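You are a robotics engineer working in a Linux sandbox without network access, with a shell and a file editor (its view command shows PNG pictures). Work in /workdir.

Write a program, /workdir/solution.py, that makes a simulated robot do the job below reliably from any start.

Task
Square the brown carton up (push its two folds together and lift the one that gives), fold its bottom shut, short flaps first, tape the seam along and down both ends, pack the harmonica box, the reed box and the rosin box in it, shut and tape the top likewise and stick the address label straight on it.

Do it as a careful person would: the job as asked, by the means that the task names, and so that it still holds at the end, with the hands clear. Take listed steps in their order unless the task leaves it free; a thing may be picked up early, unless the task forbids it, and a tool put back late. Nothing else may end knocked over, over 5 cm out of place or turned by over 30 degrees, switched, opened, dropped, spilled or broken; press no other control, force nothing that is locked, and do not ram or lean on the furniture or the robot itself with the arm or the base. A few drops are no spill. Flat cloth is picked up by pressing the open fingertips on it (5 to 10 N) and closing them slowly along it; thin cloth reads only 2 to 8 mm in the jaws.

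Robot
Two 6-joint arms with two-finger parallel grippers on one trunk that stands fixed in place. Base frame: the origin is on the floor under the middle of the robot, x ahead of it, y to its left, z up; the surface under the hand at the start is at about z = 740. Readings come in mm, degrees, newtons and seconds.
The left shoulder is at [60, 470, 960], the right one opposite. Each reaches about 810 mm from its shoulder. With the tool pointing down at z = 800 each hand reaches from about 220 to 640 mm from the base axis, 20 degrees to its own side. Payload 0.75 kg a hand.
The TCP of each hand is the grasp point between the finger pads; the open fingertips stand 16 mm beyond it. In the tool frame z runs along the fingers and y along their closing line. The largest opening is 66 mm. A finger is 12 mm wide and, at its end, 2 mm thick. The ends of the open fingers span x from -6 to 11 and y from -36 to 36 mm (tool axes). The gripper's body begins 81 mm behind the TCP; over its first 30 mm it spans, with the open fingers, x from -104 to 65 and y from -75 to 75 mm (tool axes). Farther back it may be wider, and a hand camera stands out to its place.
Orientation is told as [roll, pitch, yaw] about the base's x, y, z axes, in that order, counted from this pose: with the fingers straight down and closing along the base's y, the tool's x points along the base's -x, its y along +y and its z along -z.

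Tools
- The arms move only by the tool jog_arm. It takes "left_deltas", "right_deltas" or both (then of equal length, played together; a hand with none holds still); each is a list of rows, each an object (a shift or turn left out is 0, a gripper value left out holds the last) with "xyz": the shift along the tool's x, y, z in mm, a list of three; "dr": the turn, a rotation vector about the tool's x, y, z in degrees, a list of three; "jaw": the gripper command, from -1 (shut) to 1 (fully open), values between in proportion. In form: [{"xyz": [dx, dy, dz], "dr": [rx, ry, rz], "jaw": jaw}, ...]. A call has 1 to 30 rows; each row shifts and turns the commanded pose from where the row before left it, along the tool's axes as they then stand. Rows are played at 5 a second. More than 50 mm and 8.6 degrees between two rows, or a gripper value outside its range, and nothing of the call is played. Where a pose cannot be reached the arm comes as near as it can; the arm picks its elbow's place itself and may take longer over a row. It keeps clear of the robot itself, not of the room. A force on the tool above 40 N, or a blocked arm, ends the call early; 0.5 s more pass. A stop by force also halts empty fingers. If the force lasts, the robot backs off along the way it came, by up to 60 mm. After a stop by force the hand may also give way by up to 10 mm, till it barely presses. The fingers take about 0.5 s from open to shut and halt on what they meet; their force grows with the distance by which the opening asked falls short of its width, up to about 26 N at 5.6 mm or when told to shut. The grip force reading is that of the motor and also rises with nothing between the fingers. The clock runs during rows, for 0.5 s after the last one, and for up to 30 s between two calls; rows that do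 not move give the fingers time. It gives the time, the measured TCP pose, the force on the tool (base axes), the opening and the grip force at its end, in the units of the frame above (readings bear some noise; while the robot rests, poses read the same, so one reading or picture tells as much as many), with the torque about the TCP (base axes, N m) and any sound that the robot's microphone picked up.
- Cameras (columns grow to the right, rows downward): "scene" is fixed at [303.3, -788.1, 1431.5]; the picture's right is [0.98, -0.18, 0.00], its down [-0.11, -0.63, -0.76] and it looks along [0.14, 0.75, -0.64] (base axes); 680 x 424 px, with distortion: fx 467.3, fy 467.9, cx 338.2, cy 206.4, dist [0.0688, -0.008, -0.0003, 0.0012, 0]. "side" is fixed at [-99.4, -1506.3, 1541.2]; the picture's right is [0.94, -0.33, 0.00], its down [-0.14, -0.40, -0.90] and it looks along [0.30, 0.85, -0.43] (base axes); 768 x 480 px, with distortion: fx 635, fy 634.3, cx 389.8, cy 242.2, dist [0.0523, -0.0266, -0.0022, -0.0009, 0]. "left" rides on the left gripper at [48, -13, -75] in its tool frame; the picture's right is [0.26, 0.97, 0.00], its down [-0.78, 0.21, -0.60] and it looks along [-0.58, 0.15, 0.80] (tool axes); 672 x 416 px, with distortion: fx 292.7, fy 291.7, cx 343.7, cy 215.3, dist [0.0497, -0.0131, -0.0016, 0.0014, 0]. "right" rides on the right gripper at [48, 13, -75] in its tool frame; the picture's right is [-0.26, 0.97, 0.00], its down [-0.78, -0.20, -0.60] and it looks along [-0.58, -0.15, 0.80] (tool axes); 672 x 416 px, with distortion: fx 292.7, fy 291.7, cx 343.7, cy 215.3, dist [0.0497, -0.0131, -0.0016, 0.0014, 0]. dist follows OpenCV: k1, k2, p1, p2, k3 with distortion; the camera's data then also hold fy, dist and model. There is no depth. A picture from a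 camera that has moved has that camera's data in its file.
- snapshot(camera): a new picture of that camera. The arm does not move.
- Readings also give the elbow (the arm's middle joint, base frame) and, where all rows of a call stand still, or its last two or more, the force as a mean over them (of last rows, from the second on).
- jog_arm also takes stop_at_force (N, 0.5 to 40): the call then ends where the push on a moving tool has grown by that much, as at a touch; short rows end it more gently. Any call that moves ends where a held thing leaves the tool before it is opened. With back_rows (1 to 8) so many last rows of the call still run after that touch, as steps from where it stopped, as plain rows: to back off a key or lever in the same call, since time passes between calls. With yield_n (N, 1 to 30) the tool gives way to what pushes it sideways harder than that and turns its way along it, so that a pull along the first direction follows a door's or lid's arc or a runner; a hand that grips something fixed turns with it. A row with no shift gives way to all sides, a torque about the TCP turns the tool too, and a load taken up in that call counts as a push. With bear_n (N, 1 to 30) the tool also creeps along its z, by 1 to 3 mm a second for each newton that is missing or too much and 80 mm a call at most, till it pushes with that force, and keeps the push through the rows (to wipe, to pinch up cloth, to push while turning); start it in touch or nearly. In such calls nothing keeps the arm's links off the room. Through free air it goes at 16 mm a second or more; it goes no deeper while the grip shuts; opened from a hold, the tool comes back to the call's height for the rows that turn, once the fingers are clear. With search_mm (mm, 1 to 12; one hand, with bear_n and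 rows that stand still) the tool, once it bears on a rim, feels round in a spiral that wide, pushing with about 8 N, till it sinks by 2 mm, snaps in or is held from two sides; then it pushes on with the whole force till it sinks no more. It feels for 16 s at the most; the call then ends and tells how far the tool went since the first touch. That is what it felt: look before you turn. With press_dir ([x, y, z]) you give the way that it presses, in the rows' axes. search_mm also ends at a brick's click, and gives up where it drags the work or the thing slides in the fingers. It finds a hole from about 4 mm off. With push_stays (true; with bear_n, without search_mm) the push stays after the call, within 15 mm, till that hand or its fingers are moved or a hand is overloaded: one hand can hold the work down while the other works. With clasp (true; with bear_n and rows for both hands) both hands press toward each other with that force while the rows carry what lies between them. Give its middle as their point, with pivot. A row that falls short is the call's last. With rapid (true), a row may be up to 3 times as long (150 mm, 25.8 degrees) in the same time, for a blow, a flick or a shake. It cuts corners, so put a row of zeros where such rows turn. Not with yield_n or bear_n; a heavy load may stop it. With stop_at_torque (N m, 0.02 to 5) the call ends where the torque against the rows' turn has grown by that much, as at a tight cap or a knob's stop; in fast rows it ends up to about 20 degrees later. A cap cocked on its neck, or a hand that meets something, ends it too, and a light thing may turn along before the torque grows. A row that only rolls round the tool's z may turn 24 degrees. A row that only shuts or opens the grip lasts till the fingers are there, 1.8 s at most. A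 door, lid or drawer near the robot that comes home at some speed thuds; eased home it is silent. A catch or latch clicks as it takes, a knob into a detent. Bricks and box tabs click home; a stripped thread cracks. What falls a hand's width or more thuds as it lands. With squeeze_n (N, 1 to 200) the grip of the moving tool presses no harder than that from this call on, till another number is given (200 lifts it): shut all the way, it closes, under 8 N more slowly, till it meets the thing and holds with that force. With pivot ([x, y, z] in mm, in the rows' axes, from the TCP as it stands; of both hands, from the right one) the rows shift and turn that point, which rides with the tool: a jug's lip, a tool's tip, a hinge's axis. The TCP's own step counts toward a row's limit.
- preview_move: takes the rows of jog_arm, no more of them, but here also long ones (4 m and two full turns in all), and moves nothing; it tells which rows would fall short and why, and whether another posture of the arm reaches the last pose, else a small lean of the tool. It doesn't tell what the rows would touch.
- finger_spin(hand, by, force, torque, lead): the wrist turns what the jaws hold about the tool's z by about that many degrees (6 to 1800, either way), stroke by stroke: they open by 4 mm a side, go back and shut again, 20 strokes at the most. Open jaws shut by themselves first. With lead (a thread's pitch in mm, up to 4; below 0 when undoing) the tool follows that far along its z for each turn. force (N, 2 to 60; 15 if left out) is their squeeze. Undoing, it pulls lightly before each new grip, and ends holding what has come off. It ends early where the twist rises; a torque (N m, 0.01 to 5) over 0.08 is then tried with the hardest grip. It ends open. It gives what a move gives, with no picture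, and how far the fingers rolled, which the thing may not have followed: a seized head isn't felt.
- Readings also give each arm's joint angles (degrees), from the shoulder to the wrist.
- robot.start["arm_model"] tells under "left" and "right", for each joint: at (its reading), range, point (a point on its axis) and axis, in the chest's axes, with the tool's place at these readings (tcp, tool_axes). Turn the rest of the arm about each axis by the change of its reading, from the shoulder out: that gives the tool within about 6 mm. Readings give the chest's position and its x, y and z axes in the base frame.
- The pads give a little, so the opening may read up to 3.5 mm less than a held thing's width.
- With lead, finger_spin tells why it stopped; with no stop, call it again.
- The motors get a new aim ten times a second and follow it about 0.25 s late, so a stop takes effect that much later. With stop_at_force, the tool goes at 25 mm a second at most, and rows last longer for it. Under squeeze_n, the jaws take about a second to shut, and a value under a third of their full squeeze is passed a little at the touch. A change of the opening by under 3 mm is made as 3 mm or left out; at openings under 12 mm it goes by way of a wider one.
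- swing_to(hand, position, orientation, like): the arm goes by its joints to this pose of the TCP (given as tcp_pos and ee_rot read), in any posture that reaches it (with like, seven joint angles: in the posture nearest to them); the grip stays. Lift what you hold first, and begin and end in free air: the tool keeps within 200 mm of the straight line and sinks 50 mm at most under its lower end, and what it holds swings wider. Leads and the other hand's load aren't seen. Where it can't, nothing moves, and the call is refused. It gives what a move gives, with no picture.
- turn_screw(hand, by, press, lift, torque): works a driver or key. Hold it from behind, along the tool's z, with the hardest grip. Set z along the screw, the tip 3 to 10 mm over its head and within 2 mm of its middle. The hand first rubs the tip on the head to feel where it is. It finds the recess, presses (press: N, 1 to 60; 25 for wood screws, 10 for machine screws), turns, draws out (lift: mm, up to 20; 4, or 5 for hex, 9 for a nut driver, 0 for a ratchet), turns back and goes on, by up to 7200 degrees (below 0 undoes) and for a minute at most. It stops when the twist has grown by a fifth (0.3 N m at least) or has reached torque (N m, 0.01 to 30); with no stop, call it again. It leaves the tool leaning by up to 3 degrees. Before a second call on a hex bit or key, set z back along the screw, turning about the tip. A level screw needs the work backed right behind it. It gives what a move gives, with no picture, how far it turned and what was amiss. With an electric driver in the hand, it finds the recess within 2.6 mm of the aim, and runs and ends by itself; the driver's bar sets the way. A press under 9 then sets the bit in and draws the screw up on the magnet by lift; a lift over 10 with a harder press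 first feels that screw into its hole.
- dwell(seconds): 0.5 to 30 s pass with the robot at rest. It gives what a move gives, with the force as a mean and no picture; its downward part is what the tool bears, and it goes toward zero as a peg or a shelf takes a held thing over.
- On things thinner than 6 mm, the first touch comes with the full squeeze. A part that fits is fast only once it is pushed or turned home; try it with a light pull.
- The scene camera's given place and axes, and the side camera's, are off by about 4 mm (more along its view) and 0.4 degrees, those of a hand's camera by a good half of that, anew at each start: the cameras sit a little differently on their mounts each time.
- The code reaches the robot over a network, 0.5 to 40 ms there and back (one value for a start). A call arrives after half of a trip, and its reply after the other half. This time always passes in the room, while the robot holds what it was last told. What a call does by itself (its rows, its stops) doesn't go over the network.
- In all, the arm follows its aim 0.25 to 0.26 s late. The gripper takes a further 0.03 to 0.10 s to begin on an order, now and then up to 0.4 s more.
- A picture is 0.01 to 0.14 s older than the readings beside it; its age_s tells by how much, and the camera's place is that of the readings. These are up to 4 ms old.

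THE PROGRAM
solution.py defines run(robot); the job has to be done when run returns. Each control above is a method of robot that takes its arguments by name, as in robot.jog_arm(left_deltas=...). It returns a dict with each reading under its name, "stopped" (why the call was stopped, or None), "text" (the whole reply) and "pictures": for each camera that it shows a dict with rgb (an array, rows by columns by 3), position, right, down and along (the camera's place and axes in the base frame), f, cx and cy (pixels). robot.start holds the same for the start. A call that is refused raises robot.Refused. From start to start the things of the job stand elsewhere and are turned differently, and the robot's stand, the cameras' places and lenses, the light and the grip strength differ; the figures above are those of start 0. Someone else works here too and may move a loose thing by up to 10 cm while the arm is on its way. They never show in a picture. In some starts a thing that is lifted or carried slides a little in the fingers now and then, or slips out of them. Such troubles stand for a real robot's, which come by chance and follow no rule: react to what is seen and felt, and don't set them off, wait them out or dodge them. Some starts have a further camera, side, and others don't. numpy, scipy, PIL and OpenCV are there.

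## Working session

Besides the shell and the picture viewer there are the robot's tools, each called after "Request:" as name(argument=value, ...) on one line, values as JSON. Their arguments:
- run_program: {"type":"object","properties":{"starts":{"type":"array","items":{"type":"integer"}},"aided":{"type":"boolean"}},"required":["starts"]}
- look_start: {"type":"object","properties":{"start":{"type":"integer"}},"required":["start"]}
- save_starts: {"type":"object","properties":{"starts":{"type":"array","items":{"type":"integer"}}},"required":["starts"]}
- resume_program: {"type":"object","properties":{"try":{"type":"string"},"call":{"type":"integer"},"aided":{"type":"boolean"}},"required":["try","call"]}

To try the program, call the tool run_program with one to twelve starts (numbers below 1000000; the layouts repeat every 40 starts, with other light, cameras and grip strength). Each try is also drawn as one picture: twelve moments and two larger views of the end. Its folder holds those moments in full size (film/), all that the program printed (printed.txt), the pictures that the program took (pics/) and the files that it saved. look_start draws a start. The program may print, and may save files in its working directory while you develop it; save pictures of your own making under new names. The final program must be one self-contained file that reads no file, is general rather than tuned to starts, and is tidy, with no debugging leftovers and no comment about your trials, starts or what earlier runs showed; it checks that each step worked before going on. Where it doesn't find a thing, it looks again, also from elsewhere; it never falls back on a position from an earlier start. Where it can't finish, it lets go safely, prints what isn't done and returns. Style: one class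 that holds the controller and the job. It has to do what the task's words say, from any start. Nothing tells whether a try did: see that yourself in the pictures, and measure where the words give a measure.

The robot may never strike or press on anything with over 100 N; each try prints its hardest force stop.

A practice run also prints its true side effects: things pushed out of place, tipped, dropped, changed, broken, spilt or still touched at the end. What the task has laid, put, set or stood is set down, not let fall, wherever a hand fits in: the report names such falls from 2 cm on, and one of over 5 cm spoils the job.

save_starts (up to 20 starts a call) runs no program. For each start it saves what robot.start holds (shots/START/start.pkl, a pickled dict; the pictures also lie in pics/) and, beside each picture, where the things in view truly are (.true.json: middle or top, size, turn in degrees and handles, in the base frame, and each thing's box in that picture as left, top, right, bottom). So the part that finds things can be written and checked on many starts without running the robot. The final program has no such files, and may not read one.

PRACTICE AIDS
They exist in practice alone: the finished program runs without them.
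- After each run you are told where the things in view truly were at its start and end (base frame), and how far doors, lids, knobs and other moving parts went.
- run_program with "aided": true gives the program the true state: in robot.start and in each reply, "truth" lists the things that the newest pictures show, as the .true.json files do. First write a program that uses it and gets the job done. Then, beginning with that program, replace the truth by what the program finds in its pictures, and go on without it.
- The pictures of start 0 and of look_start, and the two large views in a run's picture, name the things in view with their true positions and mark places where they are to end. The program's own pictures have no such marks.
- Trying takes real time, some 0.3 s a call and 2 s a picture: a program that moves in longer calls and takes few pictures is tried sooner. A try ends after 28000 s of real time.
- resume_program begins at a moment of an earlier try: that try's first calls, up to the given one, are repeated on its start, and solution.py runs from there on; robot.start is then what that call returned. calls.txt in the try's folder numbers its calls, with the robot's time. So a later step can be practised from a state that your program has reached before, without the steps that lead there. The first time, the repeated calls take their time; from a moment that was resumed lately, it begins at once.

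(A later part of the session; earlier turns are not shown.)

```bash
cd /workdir/work/src; cat 00_head.py 10_geom.py 11_moves.py 12_shapes.py
```

```text
"""Squares a flat carton, tapes its bottom, packs three boxes, tapes its top and labels it."""
import itertools
import math
from types import SimpleNamespace

import cv2
import numpy as np
from scipy.sparse.csgraph import dijkstra
from scipy.spatial.transform import Rotation

# Lengths are in mm, angles in degrees. A pose is a pair (position, axes as columns).
TABLE = 740.0
LEFT, RIGHT = HANDS = ("left", "right")
SIDE = {LEFT: -1, RIGHT: 1}
SHOULDER = {LEFT: np.array([60.0, 470, 960]), RIGHT: np.array([60.0, -470, 960])}
UPPER_ARM, FOREARM, HAND, ELBOW_OFFSET = 305.9, 300.0, 199.8, 11.31
LIMITS = np.array([[-175.0, 175], [-104, 70], [2, 178], [-175, 175], [-105, 126], [-175, 175]])
FRICTION_LAG = np.array([0.27, 0.5, 0.48, 0.15, 0.15, 0.33])
SOFTNESS = np.array([0.8, 0.32, 0.31, 0.7, 0.4, 2.5])  # degrees that a joint gives for each N m
FLANGE = np.array([[0.0, 0, 1], [0, 1, 0], [-1, 0, 0]])
DOWN = np.diag([-1.0, 1, -1])
UP = np.array([0.0, 0, 1])
OPENING = 66.0
# Half sizes of the squared carton: along its seam, across it, up its walls and up to the edges of its open flaps.
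LENGTH, BREADTH, WALL, TALL = 123.5, 88.5, 50.5, 137.0
UPRIGHT = 102.5  # the height of its walls' tops when it stands on its shut bottom
ITEMS = {"reed box": (85, 52, 26), "harmonica box": (115, 40, 30), "rosin box": (55, 45, 28)}
ITEM_COLOURS = {"reed box": "yellow", "harmonica box": "red", "rosin box": "green"}
# The tape gun in its own frame, x from its handle to its nose: its roller's middle, and all of it as balls.
ROLLER = np.array([141.5, -49.5, 0])
GUN = np.array([(x, -16.5, 0, 19) for x in (-140, -110, -80)] + [(38, 9.5, 0, 58), (100, -30, 0, 32), (141.5, -49.5, 0, 27)])
GUN_BOXES = (((-84, -16.5, -7), (138, 24, 44)), ((38, 9.5, 0), (104, 104, 54)), ((118, -28, 0), (72, 68, 58)))
FEEDER_BOXES = (((27, 0, -38), (122, 122, 76)), ((-44, 0, 0), (28, 78, 4)))  # in the label's frame
# Colours, after division by the table's: the direction and the length of (red - green, green - blue).
HUES = {"brown": (50, 0.3), "red": (8, 0.65), "yellow": (76, 0.75), "green": (142, 0.42), "blue": (237, 0.43)}
CELL = 6
GRID = np.stack(np.meshgrid(np.arange(100.0, 860, CELL), np.arange(-800.0, 560, CELL), indexing="ij"), axis=2)
# How far an arm's joints and shoulder may be off their readings, and the places and axes of fixed and hand cameras.
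ARM_SPREAD = np.array([0.8, 0.3, 0.35, 2.5, 1.5, 2.6, 4, 1.2, 1.6])
SKEW_SPREAD = np.array([[4, 4, 8, 0.4, 0.4, 0.4], [1.6, 1.6, 3.5, 0.2, 0.2, 0.15]])
# Joint angles: at rest, and those from which the hand cameras survey the table with the wrists turned in many ways.
REST = np.array([0.0, -30, 115, 0, 70, 0])
SURVEY = {LEFT: ((72, 18, 71, -38, 67, -122), (71, 30, 49, -51, 104, -137), (51, 20, 97, 98, 28, 14), (37, 46, 42, 42, 90, -33),
                 (13, 21, 92, 84, 62, 101), (-7, 8, 88, 51, 99, 29), (-6, -16, 116, 42, 56, 131)),
          RIGHT: ((67, 34, 58, -24, 101, 100), (76, 7, 104, -54, 86, -85), (56, -5, 140, -74, 62, -67), (-18, 12, 130, 71, 88, -11),
                  (-48, -1, 97, 53, 90, 103), (-57, -27, 134, 56, 61, 91), (-35, -23, 108, -1, 77, -139))}


def vec(*values):
    return np.array(values, float)


def unit(v):
    return np.asarray(v, float) / np.linalg.norm(v)


def sin(angle):
    return math.sin(math.radians(angle))


def cos(angle):
    return math.cos(math.radians(angle))


def wrap(angle, period=360):
    return (angle + period / 2) % period - period / 2


def heading(v):
    return math.degrees(math.atan2(v[1], v[0]))


def rx(a):
    return np.array([[1, 0, 0], [0, cos(a), -sin(a)], [0, sin(a), cos(a)]])


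def ry(a):
    return np.array([[cos(a), 0, sin(a)], [0, 1, 0], [-sin(a), 0, cos(a)]])


def rz(a):
    return np.array([[cos(a), -sin(a), 0], [sin(a), cos(a), 0], [0, 0, 1]])


def turn(rotvec):
    return cv2.Rodrigues(np.radians(np.asarray(rotvec, float)))[0]


def turn_between(a, b):
    """The rotation vector that takes axes a to axes b, told in a."""
    return np.degrees(Rotation.from_matrix(a.T @ b).as_rotvec())


def lean(azimuth, tilt, roll=0):
    """Tool axes that point down, leaned by tilt toward azimuth and rolled about the fingers."""
    return rz(azimuth) @ ry(-tilt) @ DOWN @ rz(roll)


def tip_at(point, axes):
    """The pose that puts the shut fingertips over a point, their lowest corner at its height."""
    low = min(axes[2] @ vec(x, y, 16) for x in (-5, 9) for y in (-2, 2))
    middle = axes @ vec(2, 0, 16)
    return np.asarray(point, float) - vec(middle[0], middle[1], low), axes


def touching(point, axes, toward):
    """The pose in which the shut fingertips, coming toward a face, meet it at a point."""
    corner = vec(2, 0, 16) + np.clip(5 * axes.T @ toward, -1, 1) * (7, 2, 0)
    return point - axes @ corner, axes


def give(hand, q, force, point):
    """How far the soft joints turn under a force on a point of the tool."""
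    (tcp, axes), elbow, wrist, joints = linkage(hand, q)
    levers = tcp + axes @ point - np.array([SHOULDER[hand]] * 2 + [elbow] + [wrist] * 3)
    return SOFTNESS * np.sum(np.cross(levers / 1000, force) * joints, axis=1)


def pressing(hand, pose, force, point=(0, 0, 16)):
    """The pose to aim at so that the soft arm, held at this pose, pushes with this force at a point of the tool."""
    for q in inverse(hand, pose):
        return forward(hand, q + give(hand, q, force, point))
    return pose


def shifted(pose, by):
    return pose[0] + by, pose[1]


def backed(pose, by):
    """The pose drawn back along the fingers."""
    return shifted(pose, -by * pose[1][:, 2])


def placed(frame, pose):
    """A pose that is told in a frame, in the frame's own terms."""
    return frame[0] + frame[1] @ pose[0], frame[1] @ pose[1]


def seen_from(frame, pose):
    """A pose as it is told in a frame."""
    return (pose[0] - frame[0]) @ frame[1], frame[1].T @ pose[1]


def camera_pose(picture):
    axes = np.column_stack([picture["right"], picture["down"], picture["along"]])
    return vec(*picture["position"]), Rotation.from_matrix(axes).as_matrix()


def linkage(hand, q):
    """TCP pose, elbow, wrist and the axes of the six joints."""
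    s = SIDE[hand]
    waist = rz(s * q[0])
    elbow = SHOULDER[hand] + UPPER_ARM * (waist @ ry(q[1] + ELBOW_OFFSET))[:, 2]
    fore = waist @ ry(q[1] + q[2] - 90)
    wrist = elbow + FOREARM * fore[:, 0]
    bent = fore @ rx(s * q[3]) @ ry(q[4])
    axes = bent @ rx(s * q[5]) @ FLANGE
    joints = [s * UP, waist[:, 1], waist[:, 1], s * fore[:, 0], bent[:, 1], s * bent[:, 0]]
    return (wrist + HAND * axes[:, 2], axes), elbow, wrist, joints


def forward(hand, q):
    return linkage(hand, q)[0]


def inverse(hand, pose):
    """The joint angles, within their limits, that reach a pose: none, one or two sets."""
    s = SIDE[hand]
    w = pose[0] - HAND * pose[1][:, 2] - SHOULDER[hand]
    reach, out = np.linalg.norm(w), math.hypot(w[0], w[1])
    if not 120 < reach < UPPER_ARM + FOREARM - 1:
        return []
    upper = math.degrees(math.atan2(out, w[2])
                         - math.acos((UPPER_ARM ** 2 + reach ** 2 - FOREARM ** 2) / (2 * UPPER_ARM * reach)))
    slope = math.degrees(math.atan2(UPPER_ARM * cos(upper) - w[2], out - UPPER_ARM * sin(upper)))
    m = (rz(heading(w)) @ ry(slope)).T @ pose[1] @ FLANGE.T
    bend = math.degrees(math.acos(min(1, max(-1, m[0, 0]))))
    first, last = heading((-m[2, 0], m[1, 0])), heading((m[0, 2], m[0, 1]))
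    arm = (s * heading(w), upper - ELBOW_OFFSET, slope + 90 - upper + ELBOW_OFFSET)
    both = (vec(*arm, s * first, bend, s * last), vec(*arm, s * wrap(first + 180), -bend, s * wrap(last + 180)))
    return [q for q in both if slack(q) >= 0]


def slack(q):
    """How far the joints are from their limits."""
    return min((q - LIMITS[:, 0]).min(), (LIMITS[:, 1] - q).min())


def legs(a, b):
    """The way between two sets of joint angles, split so that the forearm doesn't roll while the wrist is straight."""
    if a[4] * b[4] >= 0:
        return [(a, b)]
    straight = a + (b - a) * a[4] / (a[4] - b[4])
    first, last = (straight + (end - straight) * min(1, 12 / abs(end[4])) * (1, 1, 1, 0, 1, 1) for end in (a, b))
    return [(a, first), (first, last), (last, b)]


def strides(hand, a, b):
    """Joint angles from a to b in steps that fit a row."""
    tcps = np.array([forward(hand, q)[0] for q in np.linspace(a, b, 5)])
    d = np.abs(b - a)
    n = math.ceil(max(4 * np.linalg.norm(np.diff(tcps, axis=0), axis=1).max() / 35,
                      (d[0] + abs((b - a)[1:3].sum()) + d[3:].sum()) / 8, d.max() / 7, 1))
    return list(np.linspace(a, b, n + 1)[1:])


def sag(hand, q):
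    """How far the arm's own weight bends each of its soft joints."""
    (tcp, axes), elbow, wrist, joints = linkage(hand, q)
    mass = tcp - axes @ vec(30, 0, 100)
    arms = [(elbow + wrist + mass) / 3 - SHOULDER[hand], (wrist + mass) / 2 - elbow] + [mass - wrist] * 3
    levers = [(j[1] * a[0] - j[0] * a[1]) / 1000 for j, a in zip(joints[1:], arms)]
    return vec(0, *levers) * (0, 3.0, 2.1, 4.5, 2.2, 2.5)


def distance(a, b):
    """The least distance between two sets of balls (x, y, z, radius)."""
    return (np.linalg.norm(a[:, None, :3] - b[:, :3], axis=2) - a[:, 3:] - b[:, 3]).min()


def part(ways, first, last=None):
    return {hand: poses[first:last] for hand, poses in ways.items()}


def block(middle, size, yaw=0):
    """An obstacle, which is a list of upright boxes."""
    return [(vec(*middle), rz(yaw), vec(*size) / 2)]


def blocks(frame, *boxes):
    """An obstacle made of boxes (middle, size) that are told in a frame."""
    return [(frame[0] + frame[1] @ middle, frame[1], vec(*size) / 2) for middle, size in boxes]


def room_between(balls, boxes):
    """The least distance between balls (x, y, z, radius) and boxes."""
    if not boxes:
        return math.inf
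    middles, axes, halves = (np.array(parts) for parts in zip(*boxes))
    out = np.abs((balls[:, :3] - middles[:, None]) @ axes) - halves[:, None]
    return (np.linalg.norm(np.maximum(out, 0), axis=2) + np.minimum(out.max(axis=2), 0) - balls[:, 3]).min()


def carried(frame, balls):
    """Balls that are told in a frame, in the frame's own terms."""
    return np.column_stack([frame[0] + balls[:, :3] @ frame[1].T, balls[:, 3]])


def level(x, y, z, yaw):
    return vec(x, y, z), rz(yaw)


def yaw_of(frame):
    return heading(frame[1][:, 0])


def between(start, end, count):
    """So many frames from start to end, both included."""
    return [(start[0] + share * (end[0] - start[0]), start[1] @ turn(share * turn_between(start[1], end[1])))
            for share in np.linspace(0, 1, count)]


def apart(a, b):
    """How far two frames are from each other on the table, and by how much they are turned."""
    return vec(np.linalg.norm((a[0] - b[0])[:2]), abs(wrap(yaw_of(a) - yaw_of(b))))


def lattice(xs, ys, zs, radius=4):
    return np.array([(*p, radius) for p in itertools.product(xs, ys, zs)], float)


def rim_of(length, breadth, heights):
    """Points round a rectangle of these half sizes, as balls."""
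    xs, ys = (np.linspace(-half, half, int(half / 14) + 2) for half in (length, breadth))
    return np.vstack([lattice(xs, ys[[0, -1]], heights, 0), lattice(xs[[0, -1]], ys, heights, 0)])


# The gripper as balls (x, y, z, radius) in the tool frame.
GRIPPER = np.vstack([
    lattice((-16, 16), np.linspace(-72, 72, 7), (-77, -96)), lattice((-113, -88, -64), (-20, 20), (-97, -134)),
    lattice((48, 62), (-28, 0, 28), (-74, -89)), lattice((-24, 26), (-26, 26), (-48,)),
    lattice((-8,), (0,), (-112,), 34), lattice((0,), (0,), (-145, -175, -205), 37)])
FINGER = np.array([(2, 1, 10, 6), (2, 5, -6, 11), (2, 11, -26, 17)], float)
GUN_GRASP = vec(-38, -16.5, -3), lean(0, 45, 180)  # the right hand's pose in the gun's frame


# ---- The hands' poses for squaring, told from the flat carton's left fold: x along it, y away from the carton

LEFT_FOLD = level(-205, 0, 0, 90)
SHIFT = 45  # how far the opening carton is slid to the right, away from the left hand


def stop(roll, push=0.35, slid=0, back=0, up=0):
    """The left fingertips on the table against the left fold."""
    return tip_at((-14 * push, 2 - 10 * push - slid + back, up - 4), lean(-85, 33 + slid / 3.5, roll))


def poke(angle, push, back=0, up=0):
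    """The right fingertips' corner against the right fold, which is raised by angle."""
    tool = lean(np.interp(angle, (10, 45), (65, 80)), np.interp(angle, (10, 50), (40, 45)))
    return tip_at((-6 * push, -240 - 171 * cos(angle) + 26 * push * cos(angle / 2) - back,
                   171 * sin(angle) - 26 * push * sin(angle / 2) + up - 0.5), tool)


def fork(roll, angle, slid=0, push=0.35, back=0, up=0):
    """The open right fingers astride the raised fold."""
    tool = lean(90, 18, roll)
    lower = vec(0, -240 - slid - 170 * cos(angle) - 3 * sin(angle) + 20 * cos(max(angle, 72)) / sin(max(angle, 72)),
                170 * sin(angle) - 14)
    upright = np.interp(angle, (70, 82), (0, 1))
    press = (1 - upright) * 26 * push * vec(-0.2, cos(angle / 2), -0.35 * sin(angle / 2)) + upright * vec(0, 1, -7)
    return lower + press + vec(0, 33 * cos(18) - back, 33 * sin(18) + up) - tool @ vec(2, 0, 16), tool


def stopping(roll):
    return [stop(roll, 0, 0, 12, 40), stop(roll, 0, 0, 12, 4), stop(roll, 0, SHIFT, 0, 4)]


def poking():
    return [poke(0, 0, 12, 70), poke(0, 0, 10), poke(30, 0), poke(65, 0)]


def forking(roll, angle=14):
    return [fork(roll, angle, 0, 0, 30, 70), fork(roll, angle, 0, 0, 25, 8), fork(roll, 45), fork(roll, 70),
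            fork(roll, 70, SHIFT), fork(roll, 100, SHIFT), fork(roll, 138, SHIFT)]


DRAG_HOLDS = list(itertools.product((0, 13), (0, 90, -90, 180)))  # the pads only grip if the fingers stand this steeply


# ---- The left hand's poses on the carton's flaps and on the label

def on_tube(box, along, tilt, roll, back=0):
    """Pinching a long flap of the open tube by its free edge; box is the tube's middle, with z toward that end."""
    tool = lean(0, tilt, roll)
    flap = placed(box, (vec(0, BREADTH - 2, WALL), rx(-8)))
    return placed(flap, (vec(along, 0, TALL - WALL - 11) - back * tool[:, 2], tool))


TUBE_HOLDS = [(*spot, roll) for spot in ((-55, 50), (-70, 40), (-70, 30), (-85, 50)) for roll in (0, 180)]


def on_flap(top, side, angle, tilt, roll, back=0):
    """Pinching the near (-1) or the far (1) long flap, which is turned in by angle, by its left edge."""
    flap = placed(top, (vec(0, side * (BREADTH - 1.75), 0), rx(side * angle)))
    return placed(flap, (vec(-LENGTH + 14 - back, 0, 64), lean(0, tilt, roll)))


def on_label(label, azimuth, tilt, roll, back=0, up=0):
    """Pinching the label by the end that overhangs its feeder."""
    tool = lean(azimuth, tilt, roll)
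    return placed(label, (vec(-46, 0, up) - back * rz(azimuth)[:, 0] - tool @ vec(2, 0, 16), tool))


def peeling(label, *hold):
    return [on_label(label, *hold, *step) for step in ((34, 25), (24, 0), (0, 0), (0, 30), (24, 100))]


def laying(top, azimuth, side, roll):
    label = placed(top, level(0, 43 * side, 0, 0))
    return [on_label(label, azimuth, 60, roll, *step) for step in ((0, 120), (0, 90), (0, 12), (0, 8), (40, 8), (70, 90))]


# ---- The shapes of things, as lists of convex solids in their own frames

def cuboid(xs, ys, zs):
    return np.array(list(itertools.product(xs, ys, zs)), float)


def drum(x, y, radius, zs):
    return np.array([(x + radius * cos(a), y + radius * sin(a), z) for a in range(0, 360, 15) for z in zs])


def panels(angle, upper, lower):
    """The walls and flaps of the standing carton about its middle, from its near wall round by the right one."""
    slant = 170 * vec(cos(angle), sin(angle), 0)
    corners = [vec(-120, -85, 0), vec(120, -85, 0), vec(120, -85, 0) + slant, vec(-120, -85, 0) + slant]
    solids = []
    for k, (length, half, direction) in enumerate(((240, WALL, 0), (170, 47, angle), (240, WALL, 180), (170, 47, angle + 180))):
        parts = [cuboid((0, length), (-3.5, 0), (-half, half))]
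        for end, fold in ((1, upper[k]), (-1, lower[k])):
            flap = cuboid((3, length - 3), (-1.75, 1.75), (0, end * 86)) @ rx(-end * fold).T
            parts.append(flap + (0, -1.75, end * half))
        solids += [corners[k] + solid @ rz(direction).T for solid in parts]
    return solids


def flat_shape():
    """What is seen of the flat carton from above, about the middle of its underside."""
    def plate(xs, ys):
        return np.array([(x, y, np.interp(x, (-205, -35), (7, 13))) for x in xs for y in ys])

    return ([plate((-205, -35), (-47, 47)), plate((-35, 205), (-WALL, WALL))]
            + [solid for s in (-1, 1) for solid in (plate((-202, -38), (47 * s, 133 * s)), plate((-32, 202), (WALL * s, 136.5 * s)),
                                                    cuboid((-202, -38), (125 * s, 136.5 * s), (3.5,)))])


def tube_shape(angle):
    return [solid @ rx(90).T for solid in panels(angle, (0,) * 4, (0,) * 4)]


def upturned_shape(*flaps):
    return [solid - WALL * UP for solid in panels(90, flaps, (0,) * 4)]


def upright_shape(*flaps):
    return [solid - WALL * UP for solid in panels(90, flaps, (90,) * 4)]


def box_shape(size):
    return lambda: [cuboid(*[(0.4 - length / 2, length / 2 - 0.4) for length in size])]


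def gun_shape():
    """The blue parts of the tape gun: its handle and the hub of its roll."""
    return [cuboid((-153, -24), (-26.5, -6.5), (-14, 14)), drum(38, 9.5, 37, (24,))]


def label_shape():
    return [cuboid((-57, 57), (-38, 38), (0,))]


def thing(shape, colour, frame, extras=(), spread=(50, 50, 0, 0, 0, 30)):
    """Something to find. spread tells how far its place, its turn and its extras may be from what is given."""
    return SimpleNamespace(shape=shape, colour=colour, frame=frame, extras=vec(*extras), agreement=0,
                           spread=vec(*spread, *[30] * (6 + len(extras) - len(spread))))


# ---- Pictures

def project(view, eye, points):
    """The pixels at which a camera sees points."""
    local = (points - eye[0]) @ eye[1]
    x, y = (local[:, :2] / np.maximum(local[:, 2:], 1)).T
    k1, k2, p1, p2, k3 = view.distortion
    square = np.minimum(x * x + y * y, 3)
    gain = 1 + square * (k1 + square * (k2 + square * k3))
    return view.centre + view.focal * np.column_stack([x * gain + 2 * p1 * x * y + p2 * (square + 2 * x * x),
                                                      y * gain + 2 * p2 * x * y + p1 * (square + 2 * y * y)])


def sample(image, pixels, beyond=0):
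    """An image's values at an array of rows of pixels."""
    return cv2.remap(image, np.clip(pixels, -99, 9999).astype(np.float32), None, cv2.INTER_LINEAR, borderValue=(beyond,) * 3)


def likeness(view, colour):
    """An image that is about 1 where a picture has a colour, and 0 or less where it is grey or has another hue."""
    if colour not in view.likeness:
        red, green, blue = cv2.split(view.balanced)
        if colour == "white":
            view.likeness[colour] = 2 * np.minimum(np.minimum(red, green), blue) - 2
        else:
            hue, strength = HUES[colour]
            along = (red - green) * cos(hue) + (green - blue) * sin(hue)
            across = cv2.blur((red - green) * sin(hue) - (green - blue) * cos(hue), (3, 3))
            view.likeness[colour] = np.maximum(along - 3 * np.maximum(np.abs(across) - 0.04 - 0.2 * along, 0), -0.03) / strength
            if colour in ITEM_COLOURS.values():  # the print on the small boxes is filled in
                view.likeness[colour] = cv2.morphologyEx(view.likeness[colour], cv2.MORPH_CLOSE, np.ones((9, 9)))
    return view.likeness[colour]


def outline(solids, eye, spacing):
    """Points on the outline of solids as eye sees them: for each two corners, and how far it lies from one to the other."""
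    local = (np.vstack(solids) - eye[0]) @ eye[1]
    flat = local[:, :2] / np.maximum(local[:, 2:], 1)
    firsts = np.cumsum([0] + [len(solid) for solid in solids])
    rings = [a + cv2.convexHull(flat[a:b].astype(np.float32), returnPoints=False)[:, 0]
             for a, b in zip(firsts, firsts[1:]) if local[a:b, 2].min() > 20]
    found = [(i, j, (k + 0.5) / count) for ring in rings for i, j in zip(ring, np.roll(ring, -1))
             for count in [min(round(np.linalg.norm(flat[j] - flat[i]) / spacing + 0.3), 20)] for k in range(count)]
    i, j, share = np.array(found).reshape(-1, 3).T
    i, j = i.astype(int), j.astype(int)
    seen = local[i] + share[:, None] * (local[j] - local[i])
    outward = (flat[j] - flat[i])[:, ::-1] * (1, -1)
    beside = seen[:, :2] / seen[:, 2:] + 0.25 * spacing * outward / np.linalg.norm(outward, axis=1, keepdims=True)
    free = np.ones(len(i), bool)
    for ring in rings:
        sides = flat[np.roll(ring, -1)] - flat[ring]
        free &= (((beside[:, None] - flat[ring]) * sides[:, ::-1] * (1, -1)).sum(axis=2) > 0).any(axis=1)
    return i[free], j[free], share[free, None]


def edges(view, colour, pixels, outward, reach):
    """For each pixel how far outward the colour ends most sharply, whether it does end, and whether it is in sight."""
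    steps = np.arange(-reach - 2, reach + 2.1, 0.5)
    lines = pixels[:, None] + outward[:, None] * steps[:, None]
    values, hidden = sample(likeness(view, colour), lines), sample(view.hidden, lines, 1) > 0
    if colour == "white":
        hidden = sample(0 * view.hidden, lines, 1) > 0
    values = np.minimum(values, 1.4)
    drop = (values[:, 1:-7] + values[:, 2:-6] + values[:, 3:-5] - values[:, 5:-3] - values[:, 6:-2] - values[:, 7:-1]) / 3
    clean = (values[:, 8:] < 0.55 * values[:, :-8]) & ~hidden[:, 8:] & ~hidden[:, :-8]
    best = np.clip(np.argmax(drop * clean * (1 - 0.4 * np.abs(steps[4:-4]) / reach), axis=1), 1, drop.shape[1] - 2)
    rows = np.arange(len(best))
    before, at, after = (drop[rows, best + k] for k in (-1, 0, 1))
    fine = np.clip(0.5 * (before - after) / np.minimum(before - 2 * at + after, -1e-6), -1, 1)
    middle = len(steps) // 2
    return steps[4 + best] + 0.5 * fine, clean[rows, best] & (at > 0.12), ~hidden[:, middle - 4:middle + 5].any(axis=1)
```

```bash
cd /workdir/work/src; cat 20_ctl.py 30_see.py
```

```text
class Packer:
    """Drives the two arms, finds the things in the pictures and does the job."""

    def __init__(self, robot):
        self.robot = robot
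        self.last = dict(robot.start)
        self.random = np.random.default_rng(0)
        self.offset = {h: np.zeros(6) for h in HANDS}  # true joint angles minus read ones
        self.shift = {h: np.zeros(3) for h in HANDS}  # the shoulder's true place minus its given one
        self.bias = {h: np.zeros(6) for h in HANDS}  # where the joints rest beyond what sag() tells
        self.play = {h: np.zeros(6) for h in HANDS}  # the way each joint last moved
        self.burden = {h: (0, np.zeros(3)) for h in HANDS}  # the weight that a hand carries, and its middle
        self.aimed = {h: self.joints(h) for h in HANDS}
        self.command = {h: forward(h, self.drive(h, self.aimed[h], 0)) for h in HANDS}
        self.anchored = {h: False for h in HANDS}  # whether the robot is known to hold self.command
        self.load = {h: np.zeros((0, 4)) for h in HANDS}  # what a hand carries, as balls
        self.mount = {h: seen_from(self.pose(h), camera_pose(robot.start["pictures"][h])) for h in HANDS}
        self.skew = {camera: np.zeros(6) for camera in robot.start["pictures"]}  # how each camera is off its given pose
        self.grey = {}  # the table's colour in each camera
        self.things = {}
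        self.places = {}  # where the carton is to stand, and where the gun belongs
        self.done = set()  # the steps that have been taken
        self.holds = {h: None for h in HANDS}  # the name of what a hand carries
        self.on_gun = None  # the right hand's pose in the frame of the gun that it holds
        self.bare, self.edge = None, None  # where on GRID the table is bare, and the x of its near edge
        self.room = {"table": block((500, 0, TABLE - 200), (2000, 3000, 400)),
                     "shelf": block((-100, 0, 690), (566, 1300, 288)),
                     "wall": block((500, 900, 1000), (3000, 500, 2000))}

    # ---- Moving the arms

    def call(self, name, **arguments):
        reply = getattr(self.robot, name)(**arguments)
        self.last.update(reply)
        return reply

    def joints(self, hand):
        return np.delete(vec(*self.last[hand + "_joint angles"]), 2) + self.offset[hand]

    def pose(self, hand):
        """Where the tool is: its reading, corrected by what the pictures have told of the arm."""
        q = self.joints(hand)
        (p0, axes0), (p1, axes1) = forward(hand, q - self.offset[hand]), shifted(forward(hand, q), self.shift[hand])
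        roll, pitch, yaw = self.last[hand + "_ee_rot"]
        return self.last[hand + "_tcp_pos"] + p1 - p0, axes1 @ axes0.T @ rz(yaw) @ ry(pitch) @ rx(roll) @ DOWN

    def goal(self, hand):
        return shifted(forward(hand, self.aimed[hand]), self.shift[hand])

    def postures(self, hand, pose):
        return inverse(hand, shifted(pose, -self.shift[hand]))

    def miss(self, hand):
        """How far something keeps the tool from its goal."""
        return self.pose(hand)[0] - self.goal(hand)[0]

    def gap(self, hand):
        return self.last[hand + "_finger_gap"]

    def drive(self, hand, q, play):
        """The joint command under which the arm comes to rest at q."""
        weight, middle = self.burden[hand]
        return (q - self.offset[hand] - self.bias[hand] - sag(hand, q) + FRICTION_LAG * play
                + give(hand, q, weight * UP, middle))

    def play_joints(self, paths, hold=0, **options):
        """Plays equally long lists of joint angles, one a hand."""
        paths = {h: list(qs) + [qs[-1]] * hold for h, qs in paths.items()}
        for first in range(0, len(next(iter(paths.values()))), 30):
            rows = {hand: [] for hand in paths}
            for hand, qs in paths.items():
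                for q in qs[first:first + 30]:
                    self.play[hand] = np.clip(self.play[hand] + (q - self.aimed[hand]) * 4, -1, 1)
                    (p0, axes0), (p1, axes1) = self.command[hand], forward(hand, self.drive(hand, q, self.play[hand]))
                    rows[hand].append({"xyz": (axes0.T @ (p1 - p0)).tolist(), "dr": turn_between(axes0, axes1).tolist()})
                    self.command[hand], self.aimed[hand] = (p1, axes1), q
            self.jog(rows, **options)

    def jog(self, rows, **options):
        """Plays rows, a list a hand. Raises if the robot stops them."""
        try:
            stopped = self.call("jog_arm", **{hand + "_deltas": rows[hand] for hand in rows}, **options)["stopped"]
        except self.robot.Refused as refusal:
            stopped = str(refusal)
        if stopped:
            for hand in rows:
                self.aimed[hand], self.play[hand], self.anchored[hand] = self.joints(hand), np.zeros(6), False
                self.command[hand] = forward(hand, self.drive(hand, self.aimed[hand], 0))
            raise RuntimeError("a move was stopped: " + stopped)

    def chain(self, ways, begin, step, angle):
        """Joint angles, a list a hand, from begin along lists of poses in straight lines and small steps. Also gives
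        the places of the poses in these lists. None where a pose can't be reached without a jump."""
        paths, marks = {h: [begin[h]] for h in ways}, [0]
        for k in range(len(next(iter(ways.values())))):
            starts = {h: forward(h, paths[h][-1]) for h in ways}
            moves = {h: (ways[h][k][0] - self.shift[h] - p, turn_between(axes, ways[h][k][1])) for h, (p, axes) in starts.items()}
            full = 1 / math.ceil(max(max(np.linalg.norm(d) / step, np.linalg.norm(w) / angle, 1) - 1e-6
                                     for d, w in moves.values()))
            done, stride = 0, full
            while done < 1 - 1e-6:
                share, found = min(done + stride, 1), {}
                for h, (p, axes) in starts.items():
                    pose = p + share * moves[h][0], axes @ turn(share * moves[h][1])
                    found[h] = next((q for q in inverse(h, pose) if np.abs(q - paths[h][-1]).max() < 2 * angle + 4), None)
                if any(q is None for q in found.values()):
                    stride /= 2
                    if stride < full / 10:
                        return None
                    continue
                done, stride = share, min(2 * stride, full)
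                for h in ways:
                    paths[h].append(found[h])
            marks.append(len(paths[h]) - 1)
        return paths, marks

    def follow(self, ways, step=20, angle=5, **options):
        """Takes one hand or both along lists of poses in straight lines."""
        found = self.chain(ways, self.aimed, step, angle)
        if not found:
            raise RuntimeError("a pose is out of reach")
        if len(found[1]) > 1:
            self.play_joints({h: path[1:] for h, path in found[0].items()}, **options)

    def go(self, hand, *poses, **options):
        self.follow({hand: poses}, **options)

    def nudge(self, hand, by, **options):
        self.go(hand, shifted(self.goal(hand), by), **options)

    def settle(self, poses, rounds=2, limit=20):
        """Brings the tools' points to these poses against light loads, by aiming beyond them."""
        for _ in range(rounds):
            beyond = {h: self.goal(h)[0] - self.pose(h)[0] for h in poses}
            if max(np.linalg.norm(self.pose(h)[0] - pose[0]) for h, pose in poses.items()) < 1:
                break
            self.follow({h: [shifted(pose, np.clip(beyond[h], -limit, limit))] for h, pose in poses.items()}, step=6, hold=1)

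    def grip(self, gaps, **options):
        """Sets the opening of one hand or both."""
        self.jog({hand: [{"jaw": 2 * gap / OPENING - 1}] * 3 for hand, gap in gaps.items()}, **options)

    def learn(self, hand):
        """In free air: takes what the arm is off its goal into the next commands."""
        self.bias[hand] += 0.6 * np.clip(self.joints(hand) - self.aimed[hand], -3, 3)

    def swing(self, hand, target):
        """In free air: moves the arm by its joints, and so sets its command outright, which rows only add to."""
        q = self.drive(hand, target, self.play[hand])
        position, axes = forward(hand, q)
        angles = Rotation.from_matrix(axes @ DOWN.T).as_euler("xyz", degrees=True)
        try:
            reply = self.call("swing_to", hand=hand, position=position.tolist(), orientation=angles.tolist(),
                              like=np.insert(q, 2, 0).tolist())
        except self.robot.Refused as refusal:
            self.note("swing refused", refusal)
            return False
        self.aimed[hand], self.command[hand], self.anchored[hand] = target, (position, axes), not reply["stopped"]
        return True

    def adopt(self, hand):
        """Goes on from where the arm is, after it has failed to follow."""
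        self.aimed[hand], self.play[hand], self.anchored[hand] = self.joints(hand), np.zeros(6), False
        if not self.swing(hand, self.aimed[hand]):
            raise RuntimeError(f"the {hand} arm doesn't follow")

    # ---- Keeping clear of things

    def balls(self, hand, q, gap=None):
        """The arm and what it carries as balls (x, y, z, radius) in the base frame."""
        (tcp, axes), elbow, wrist, _ = linkage(hand, q)
        finger = FINGER + (0, (self.gap(hand) if gap is None else gap) / 2, 0, 0)
        tool = carried((tcp, axes), np.vstack([finger, finger * (1, -1, 1, 1), GRIPPER, self.load[hand]]))
        links = np.vstack([np.linspace(wrist, elbow, 7), np.linspace(elbow, SHOULDER[hand], 6)[1:]])
        return np.vstack([tool, np.column_stack([links, np.full(len(links), 45)])]) + (*self.shift[hand], 0)

    def clearance(self, hand, q, ignore=(), other=None, fingers=True, gap=None):
        """The least distance from the arm to the room, to its own upper part and to the other arm's balls."""
        balls = self.balls(hand, q, gap)[0 if fingers else 2 * len(FINGER):]
        column = [(*SHOULDER[h][:2], z, 85) for h in HANDS for z in (860, 930)]
        return min(room_between(balls, self.obstacles(*ignore)), distance(balls[:-12], np.vstack([balls[-5:], column])) - 10,
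                   math.inf if other is None else distance(balls, other) - 10)

    def obstacles(self, *ignore):
        return [box for name, boxes in self.room.items() if name not in ignore for box in boxes]

    def other_arm(self, hand):
        other = LEFT if hand == RIGHT else RIGHT
        return self.balls(other, self.aimed[other])

    def route(self, hand, target):
        """The legs, as pairs of joint angles, of a way through free air to target."""
        start, other = self.aimed[hand], self.other_arm(hand)
        ends = [(forward(hand, q)[0], self.clearance(hand, q, other=other) - 3) for q in (start, target)]

        def clear(q):
            tcp = forward(hand, q)[0]
            need = min([30] + [room + 0.15 * np.linalg.norm(tcp - place) for place, room in ends])
            return self.clearance(hand, q, other=other) >= need

        def free(a, b):
            path = [q for leg in legs(a, b) for q in strides(hand, *leg)]
            return all(clear(q) for q in path[3::4]) and all(clear(q) for q in path)

        def exits(q):
            poses = [shifted(backed(forward(hand, q), back), rise * UP) for back, rise in ((0, 60), (50, 30), (0, 150), (80, 100))]
            return ([c for pose in poses for c in inverse(hand, pose) if np.abs(c - q).max() < 60]
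                    + [vec(q[0], -15, 110, *q[3:]), vec(15, -25, 115, *q[3:])])

        nodes, fresh, known = [start, target], exits(start) + exits(target), {}
        for spread in np.linspace(1, 3, 6):
            nodes += [q for q in fresh if slack(q) > 5 and abs(q[4]) > 14 and clear(q)]
            costs = np.array([[20 + np.abs((b - a) * (2, 2, 1.5, 1, 1, 0.7)).max() + 60 * (a[4] * b[4] < 0) for b in nodes]
                              for a in nodes])
            while True:
                for edge, fine in known.items():
                    costs[edge] *= fine
                before = dijkstra(costs, indices=0, return_predecessors=True)[1]
                if before[1] < 0:
                    break
                edges = [(before[1], 1)]
                while edges[0][0]:
                    edges.insert(0, (before[edges[0][0]], edges[0][0]))
                for i, j in edges:
                    if (i, j) not in known:
                        known[i, j] = known[j, i] = free(nodes[i], nodes[j])
                    if not known[i, j]:
                        break
                else:
                    return [leg for i, j in edges for leg in legs(nodes[i], nodes[j])]
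            fresh = [start + self.random.random() * (target - start) + vec(0, -12, -8, 0, 0, 0)
                     + spread * self.random.normal(0, (12, 12, 12, 25, 25, 25)) for _ in range(25)]
        raise RuntimeError(f"the {hand} arm finds no free way")

    def travel(self, hand, target):
        """Takes the arm through free air to these joint angles."""
        for _ in range(3):
            for straightens, group in itertools.groupby(self.route(hand, target), lambda leg: leg[0][4] * leg[1][4] < 0):
                path = [q for leg in group for q in strides(hand, *leg)]
                if not (straightens and self.swing(hand, path[-1])):
                    self.play_joints({hand: path})
                if np.abs(self.joints(hand) - path[-1]).max() > 12:
                    self.note("astray", self.joints(hand), path[-1])
                    self.adopt(hand)
                    break
            else:
                if not self.anchored[hand]:
                    self.swing(hand, target)
                self.learn(hand)
                return
        raise RuntimeError(f"the {hand} arm doesn't get where it is sent")

    def rate(self, hand, poses, ignore=(), gap=None, other=None, absent=()):
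        """The best way to hold the arm along poses, as a score and the joint angles at each; under 0 it won't do."""
        best = (-1000, None)
        if not all(self.postures(hand, pose) for pose in poses):
            return best
        for first in self.postures(hand, poses[0]):
            found = self.chain({hand: poses[1:]}, {hand: first}, 60, 15)
            if not found:
                continue
            path = found[0][hand]
            ease = min(min(slack(q) - 4, abs(q[4]) - 10, (q[2] - 26) * 0.7) for q in path)
            if ease > 0:
                room = min(self.clearance(hand, q, ignore, other, False, gap) for q in path)
                ease = min(ease, room - 3, self.clearance(hand, first, absent, other, True, gap) - 5)
            score = ease if ease < 0 else min(ease, 25) + 10 / (1 + np.abs(first - self.aimed[hand]).max() / 100)
            best = max(best, (score, [path[k] for k in found[1]]), key=lambda entry: entry[0])
        return best

    def choose(self, hand, way, options, **checks):
        """Of the options, the one whose poses way(*option) suit the arm best, and the joint angles to begin with."""
        other = self.other_arm(hand)
        rated = [(*self.rate(hand, way(*option), other=other, **checks), option) for option in options]
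        score, path, option = max(rated, key=lambda entry: entry[0])
        self.note(hand, "chooses", option, "score %.0f" % score)
        if score < 0:
            raise RuntimeError(f"the {hand} hand has no room or reach for the next move")
        return option, path[0]

    def ready(self, hand, way, options, **checks):
        """Takes an arm to the beginning of those poses way(*option) that suit it best, and gives these."""
        option, q = self.choose(hand, way, options, **checks)
        self.travel(hand, q)
        return way(*option)

    def ready_both(self, way, options, common=((),), **checks):
        """Takes both arms to the beginning of those poses way(hand, *common option, *own option) that suit them best
        and keep them apart, and gives these."""
        def rated(hand, shared):
            entries = [(*self.rate(hand, way(hand, *shared, *own), **checks), (*shared, *own)) for own in options[hand]]
            return [(score, path, option, [self.balls(hand, q) for q in path])
                    for score, path, option in sorted(entries, key=lambda entry: -entry[0])[:8] if score >= 0]

        def merit(pair):
            room = min(distance(a, b) for a, b in zip(pair[0][3], pair[1][3]))
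            return min(pair[0][0], pair[1][0], room - 5) + 0.01 * (pair[0][0] + pair[1][0])

        pairs = [pair for shared in common for pair in itertools.product(rated(LEFT, shared), rated(RIGHT, shared))]
        best = max(pairs, key=merit, default=None)
        if best is None or merit(best) < 0:
            raise RuntimeError("the two hands have no room or reach for the next move")
        self.note("both choose", best[0][2], best[1][2], "score %.0f" % merit(best))
        for hand, entry in zip(HANDS, best):
            self.travel(hand, entry[1][0])
        return {hand: way(hand, *entry[2]) for hand, entry in zip(HANDS, best)}

    # ---- Finding things

    def snap(self, camera):
        """Takes a picture. Its colours are divided by the table's, and what the dark arms hide is marked."""
        picture = self.call("snapshot", camera=camera)["pictures"][camera]
        view = SimpleNamespace(camera=camera, told=camera_pose(picture), distortion=picture.get("dist", [0] * 5),
                               focal=vec(picture["f"], picture.get("fy", picture["f"])), centre=vec(picture["cx"], picture["cy"]),
                               read=self.joints(camera) - self.offset[camera] if camera in HANDS else None,
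                               rgb=picture["rgb"])
        if camera in self.grey:
            self.balance(view)
        return view

    def balance(self, view):
        view.balanced, view.likeness = cv2.GaussianBlur(view.rgb / self.grey[view.camera], (0, 0), 0.6), {}
        dark = (view.balanced.max(axis=2) < 0.5) & (np.ptp(view.balanced, axis=2) < 0.1)
        thick = cv2.morphologyEx(dark.astype(np.uint8), cv2.MORPH_OPEN, np.ones((7, 7)))
        view.hidden = cv2.dilate(thick, np.ones((5, 5))).astype(np.float32)

    def learn_grey(self, views):
        """Takes the colour of the table as each camera sees it."""
        for camera in {view.camera for view in views}:
            colours = np.vstack([self.from_above(view, view.rgb, TABLE)[20:70].reshape(-1, 3) for view in views if view.camera == camera])
            colours = colours[colours.min(axis=1) > 60].astype(np.float32)
            least_brown = colours[np.argsort(colours[:, 0] / colours[:, 2])]
            self.grey[camera] = np.median(least_brown[len(colours) // 10:len(colours) // 2], axis=0)
        for view in views:
            self.balance(view)

    def eye(self, view, arm=None, skew=None):
        """Where the camera truly was."""
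        camera = view.camera
        skew = self.skew[camera] if skew is None else skew
        pose = placed(view.told, (skew[:3], turn(skew[3:])))
        if camera not in HANDS:
            return pose
        offset, shift = (self.offset[camera], self.shift[camera]) if arm is None else (arm[:6], arm[6:])
        return placed(shifted(forward(camera, view.read + offset), shift), seen_from(forward(camera, view.read), pose))

    def from_above(self, view, image, height, beyond=0):
        """An image of a view, laid out on the level GRID at a height."""
        points = np.column_stack([GRID.reshape(-1, 2), np.full(GRID.size // 2, height)])
        return sample(image, project(view, self.eye(view), points).reshape(GRID.shape), beyond)

    def search(self, sought, views, within=2000, turns=range(0, 360, 6)):
        """Sets a thing that stands level to the place and turn at which it best shows its colour, and its surroundings don't."""
        solids = sought.shape(*sought.extras)
        lines = np.array([pair for solid in solids for pair in itertools.combinations(0.9 * solid + 0.1 * solid.mean(axis=0), 2)])
        lengths = np.linalg.norm(lines[:, 1] - lines[:, 0], axis=1)
        lines = lines[self.random.choice(len(lines), 100, p=lengths / lengths.sum())]
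        corners = np.vstack(solids)
        ring = np.array([corners[np.argmax(corners @ (way + UP / 100))] + 20 * way for way in (rz(a)[0] for a in range(5, 366, 15))])
        along = np.cumsum([0, *np.linalg.norm(np.diff(ring, axis=0), axis=1)])
        around = np.column_stack([np.interp(np.linspace(0, along[-1], 40), along, values) for values in ring.T])
        points = np.vstack([lines[:, 0] + self.random.random((100, 1)) * (lines[:, 1] - lines[:, 0]), around])
        weights = [1 / len(lines)] * len(lines) + [-0.5 / len(around)] * len(around)
        heights = np.round(points[:, 2] / 15) * 15 + sought.frame[0][2]
        maps = {}
        for height in set(heights):
            sight = [1 - self.from_above(view, view.hidden, height, 1) for view in views]
            shown = [np.clip(1.6 * self.from_above(view, likeness(view, sought.colour), height) - 0.3, 0, 1) for view in views]
            maps[height] = np.sum(np.multiply(sight, shown), axis=0) / (np.sum(sight, axis=0) + 0.3)
        allowed = np.linalg.norm(GRID - sought.frame[0][:2], axis=2) < within
        best = 0, sought.frame
        for axes in (rz(angle) @ sought.frame[1] for angle in turns):
            score = allowed * sum(weight * cv2.warpAffine(maps[height], vec((1, 0, -y), (0, 1, -x)), GRID.shape[1::-1])
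                                  for weight, height, (x, y, _) in zip(weights, heights, points @ axes.T / CELL))
            if score.max() > best[0]:
                best = score.max(), (vec(*GRID.reshape(-1, 2)[score.argmax()], sought.frame[0][2]), axes)
        sought.frame = best[1]
        return best[0]

    def fit(self, things, views, reaches=(14, 10, 7, 4, 3, 3), calibrate=False):
        """Moves things, and if asked the cameras and arms, till the things' outlines lie on the pictures' edges."""
        hands, cameras = (HANDS, sorted(self.grey)) if calibrate else ((), ())
        spreads = [each.spread for each in things] + [ARM_SPREAD for _ in hands] + [SKEW_SPREAD[int(c in HANDS)] for c in cameras]
        splits = np.cumsum([len(s) for s in spreads])[:-1]
        spread = np.concatenate(spreads)
        values = np.concatenate([0 * each.spread for each in things] + [np.append(self.offset[h], self.shift[h]) for h in hands]
                                + [self.skew[c] for c in cameras])
        changes = np.diag(spread)[spread > 0]

        def state(values):
            parts = iter(np.split(values, splits))
            poses = [((each.frame[0] + v[:3], turn(v[3:6]) @ each.frame[1]), each.extras + v[6:]) for each, v in zip(things, parts)]
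            return poses, dict(zip(hands, parts)), dict(zip(cameras, parts))

        def scene(values):
            poses, arms, skews = state(values)
            return ([[frame[0] + solid @ frame[1].T for solid in each.shape(*extras)] for each, (frame, extras) in zip(things, poses)],
                    [self.eye(view, arms.get(view.camera), skews.get(view.camera)) for view in views])

        def misses(values):
            solids, eyes = scene(values)
            corners = [np.vstack(shape) for shape in solids]
            return np.concatenate([[]] + [((project(views[v], eyes[v], corners[t][i] + share * (corners[t][j] - corners[t][i]))
                                            - pixels) * outward).sum(axis=1) for t, v, i, j, share, pixels, outward in matches])

        for reach in reaches:
            solids, eyes = scene(values)
            matches, counts = [], np.zeros((len(things), 2))
            for (t, each), (v, view) in itertools.product(enumerate(things), enumerate(views)):
                i, j, share = outline(solids[t], eyes[v], 8 / view.focal[0])
                if not len(i):
                    continue
                corners = np.vstack(solids[t])
                pixels, ahead = (project(view, eyes[v], corners[i] + s * (corners[j] - corners[i])) for s in (share, share + 0.01))
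                outward = (ahead - pixels)[:, ::-1] * (1, -1) / (np.linalg.norm(ahead - pixels, axis=1, keepdims=True) + 1e-9)
                away, found, in_sight = edges(view, each.colour, pixels, outward, reach)
                counts[t] += np.sum(found & in_sight & (np.abs(away) < 1.5)), np.sum(in_sight)
                matches.append((t, v, *[a[found] for a in (i, j, share, pixels + away[:, None] * outward, outward)]))
            errors = misses(values)
            slopes = np.column_stack([(misses(values + 1e-3 * change) - errors) * 1e3 for change in changes])
            step = np.zeros(len(changes))
            for soft in (0.3 + reach / 8) * vec(4, 2, 1, 1, 1, 1):
                weighted = slopes.T / (1 + ((errors + slopes @ step) / soft) ** 2)
                step = -np.linalg.solve(weighted @ slopes + np.eye(len(step)), weighted @ errors + values[spread > 0] / spread[spread > 0])
            values = values + step @ changes
        poses, arms, skews = state(values)
        self.debug = matches, misses(values), scene(values)
        for each, pose, (agreeing, in_sight) in zip(things, poses, counts):
            (each.frame, each.extras), each.agreement = pose, agreeing / (in_sight + 5)
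        for hand, arm in arms.items():
            self.aimed[hand] = self.aimed[hand] + arm[:6] - self.offset[hand]
            self.offset[hand], self.shift[hand] = arm[:6], arm[6:]
        self.skew.update(skews)
```

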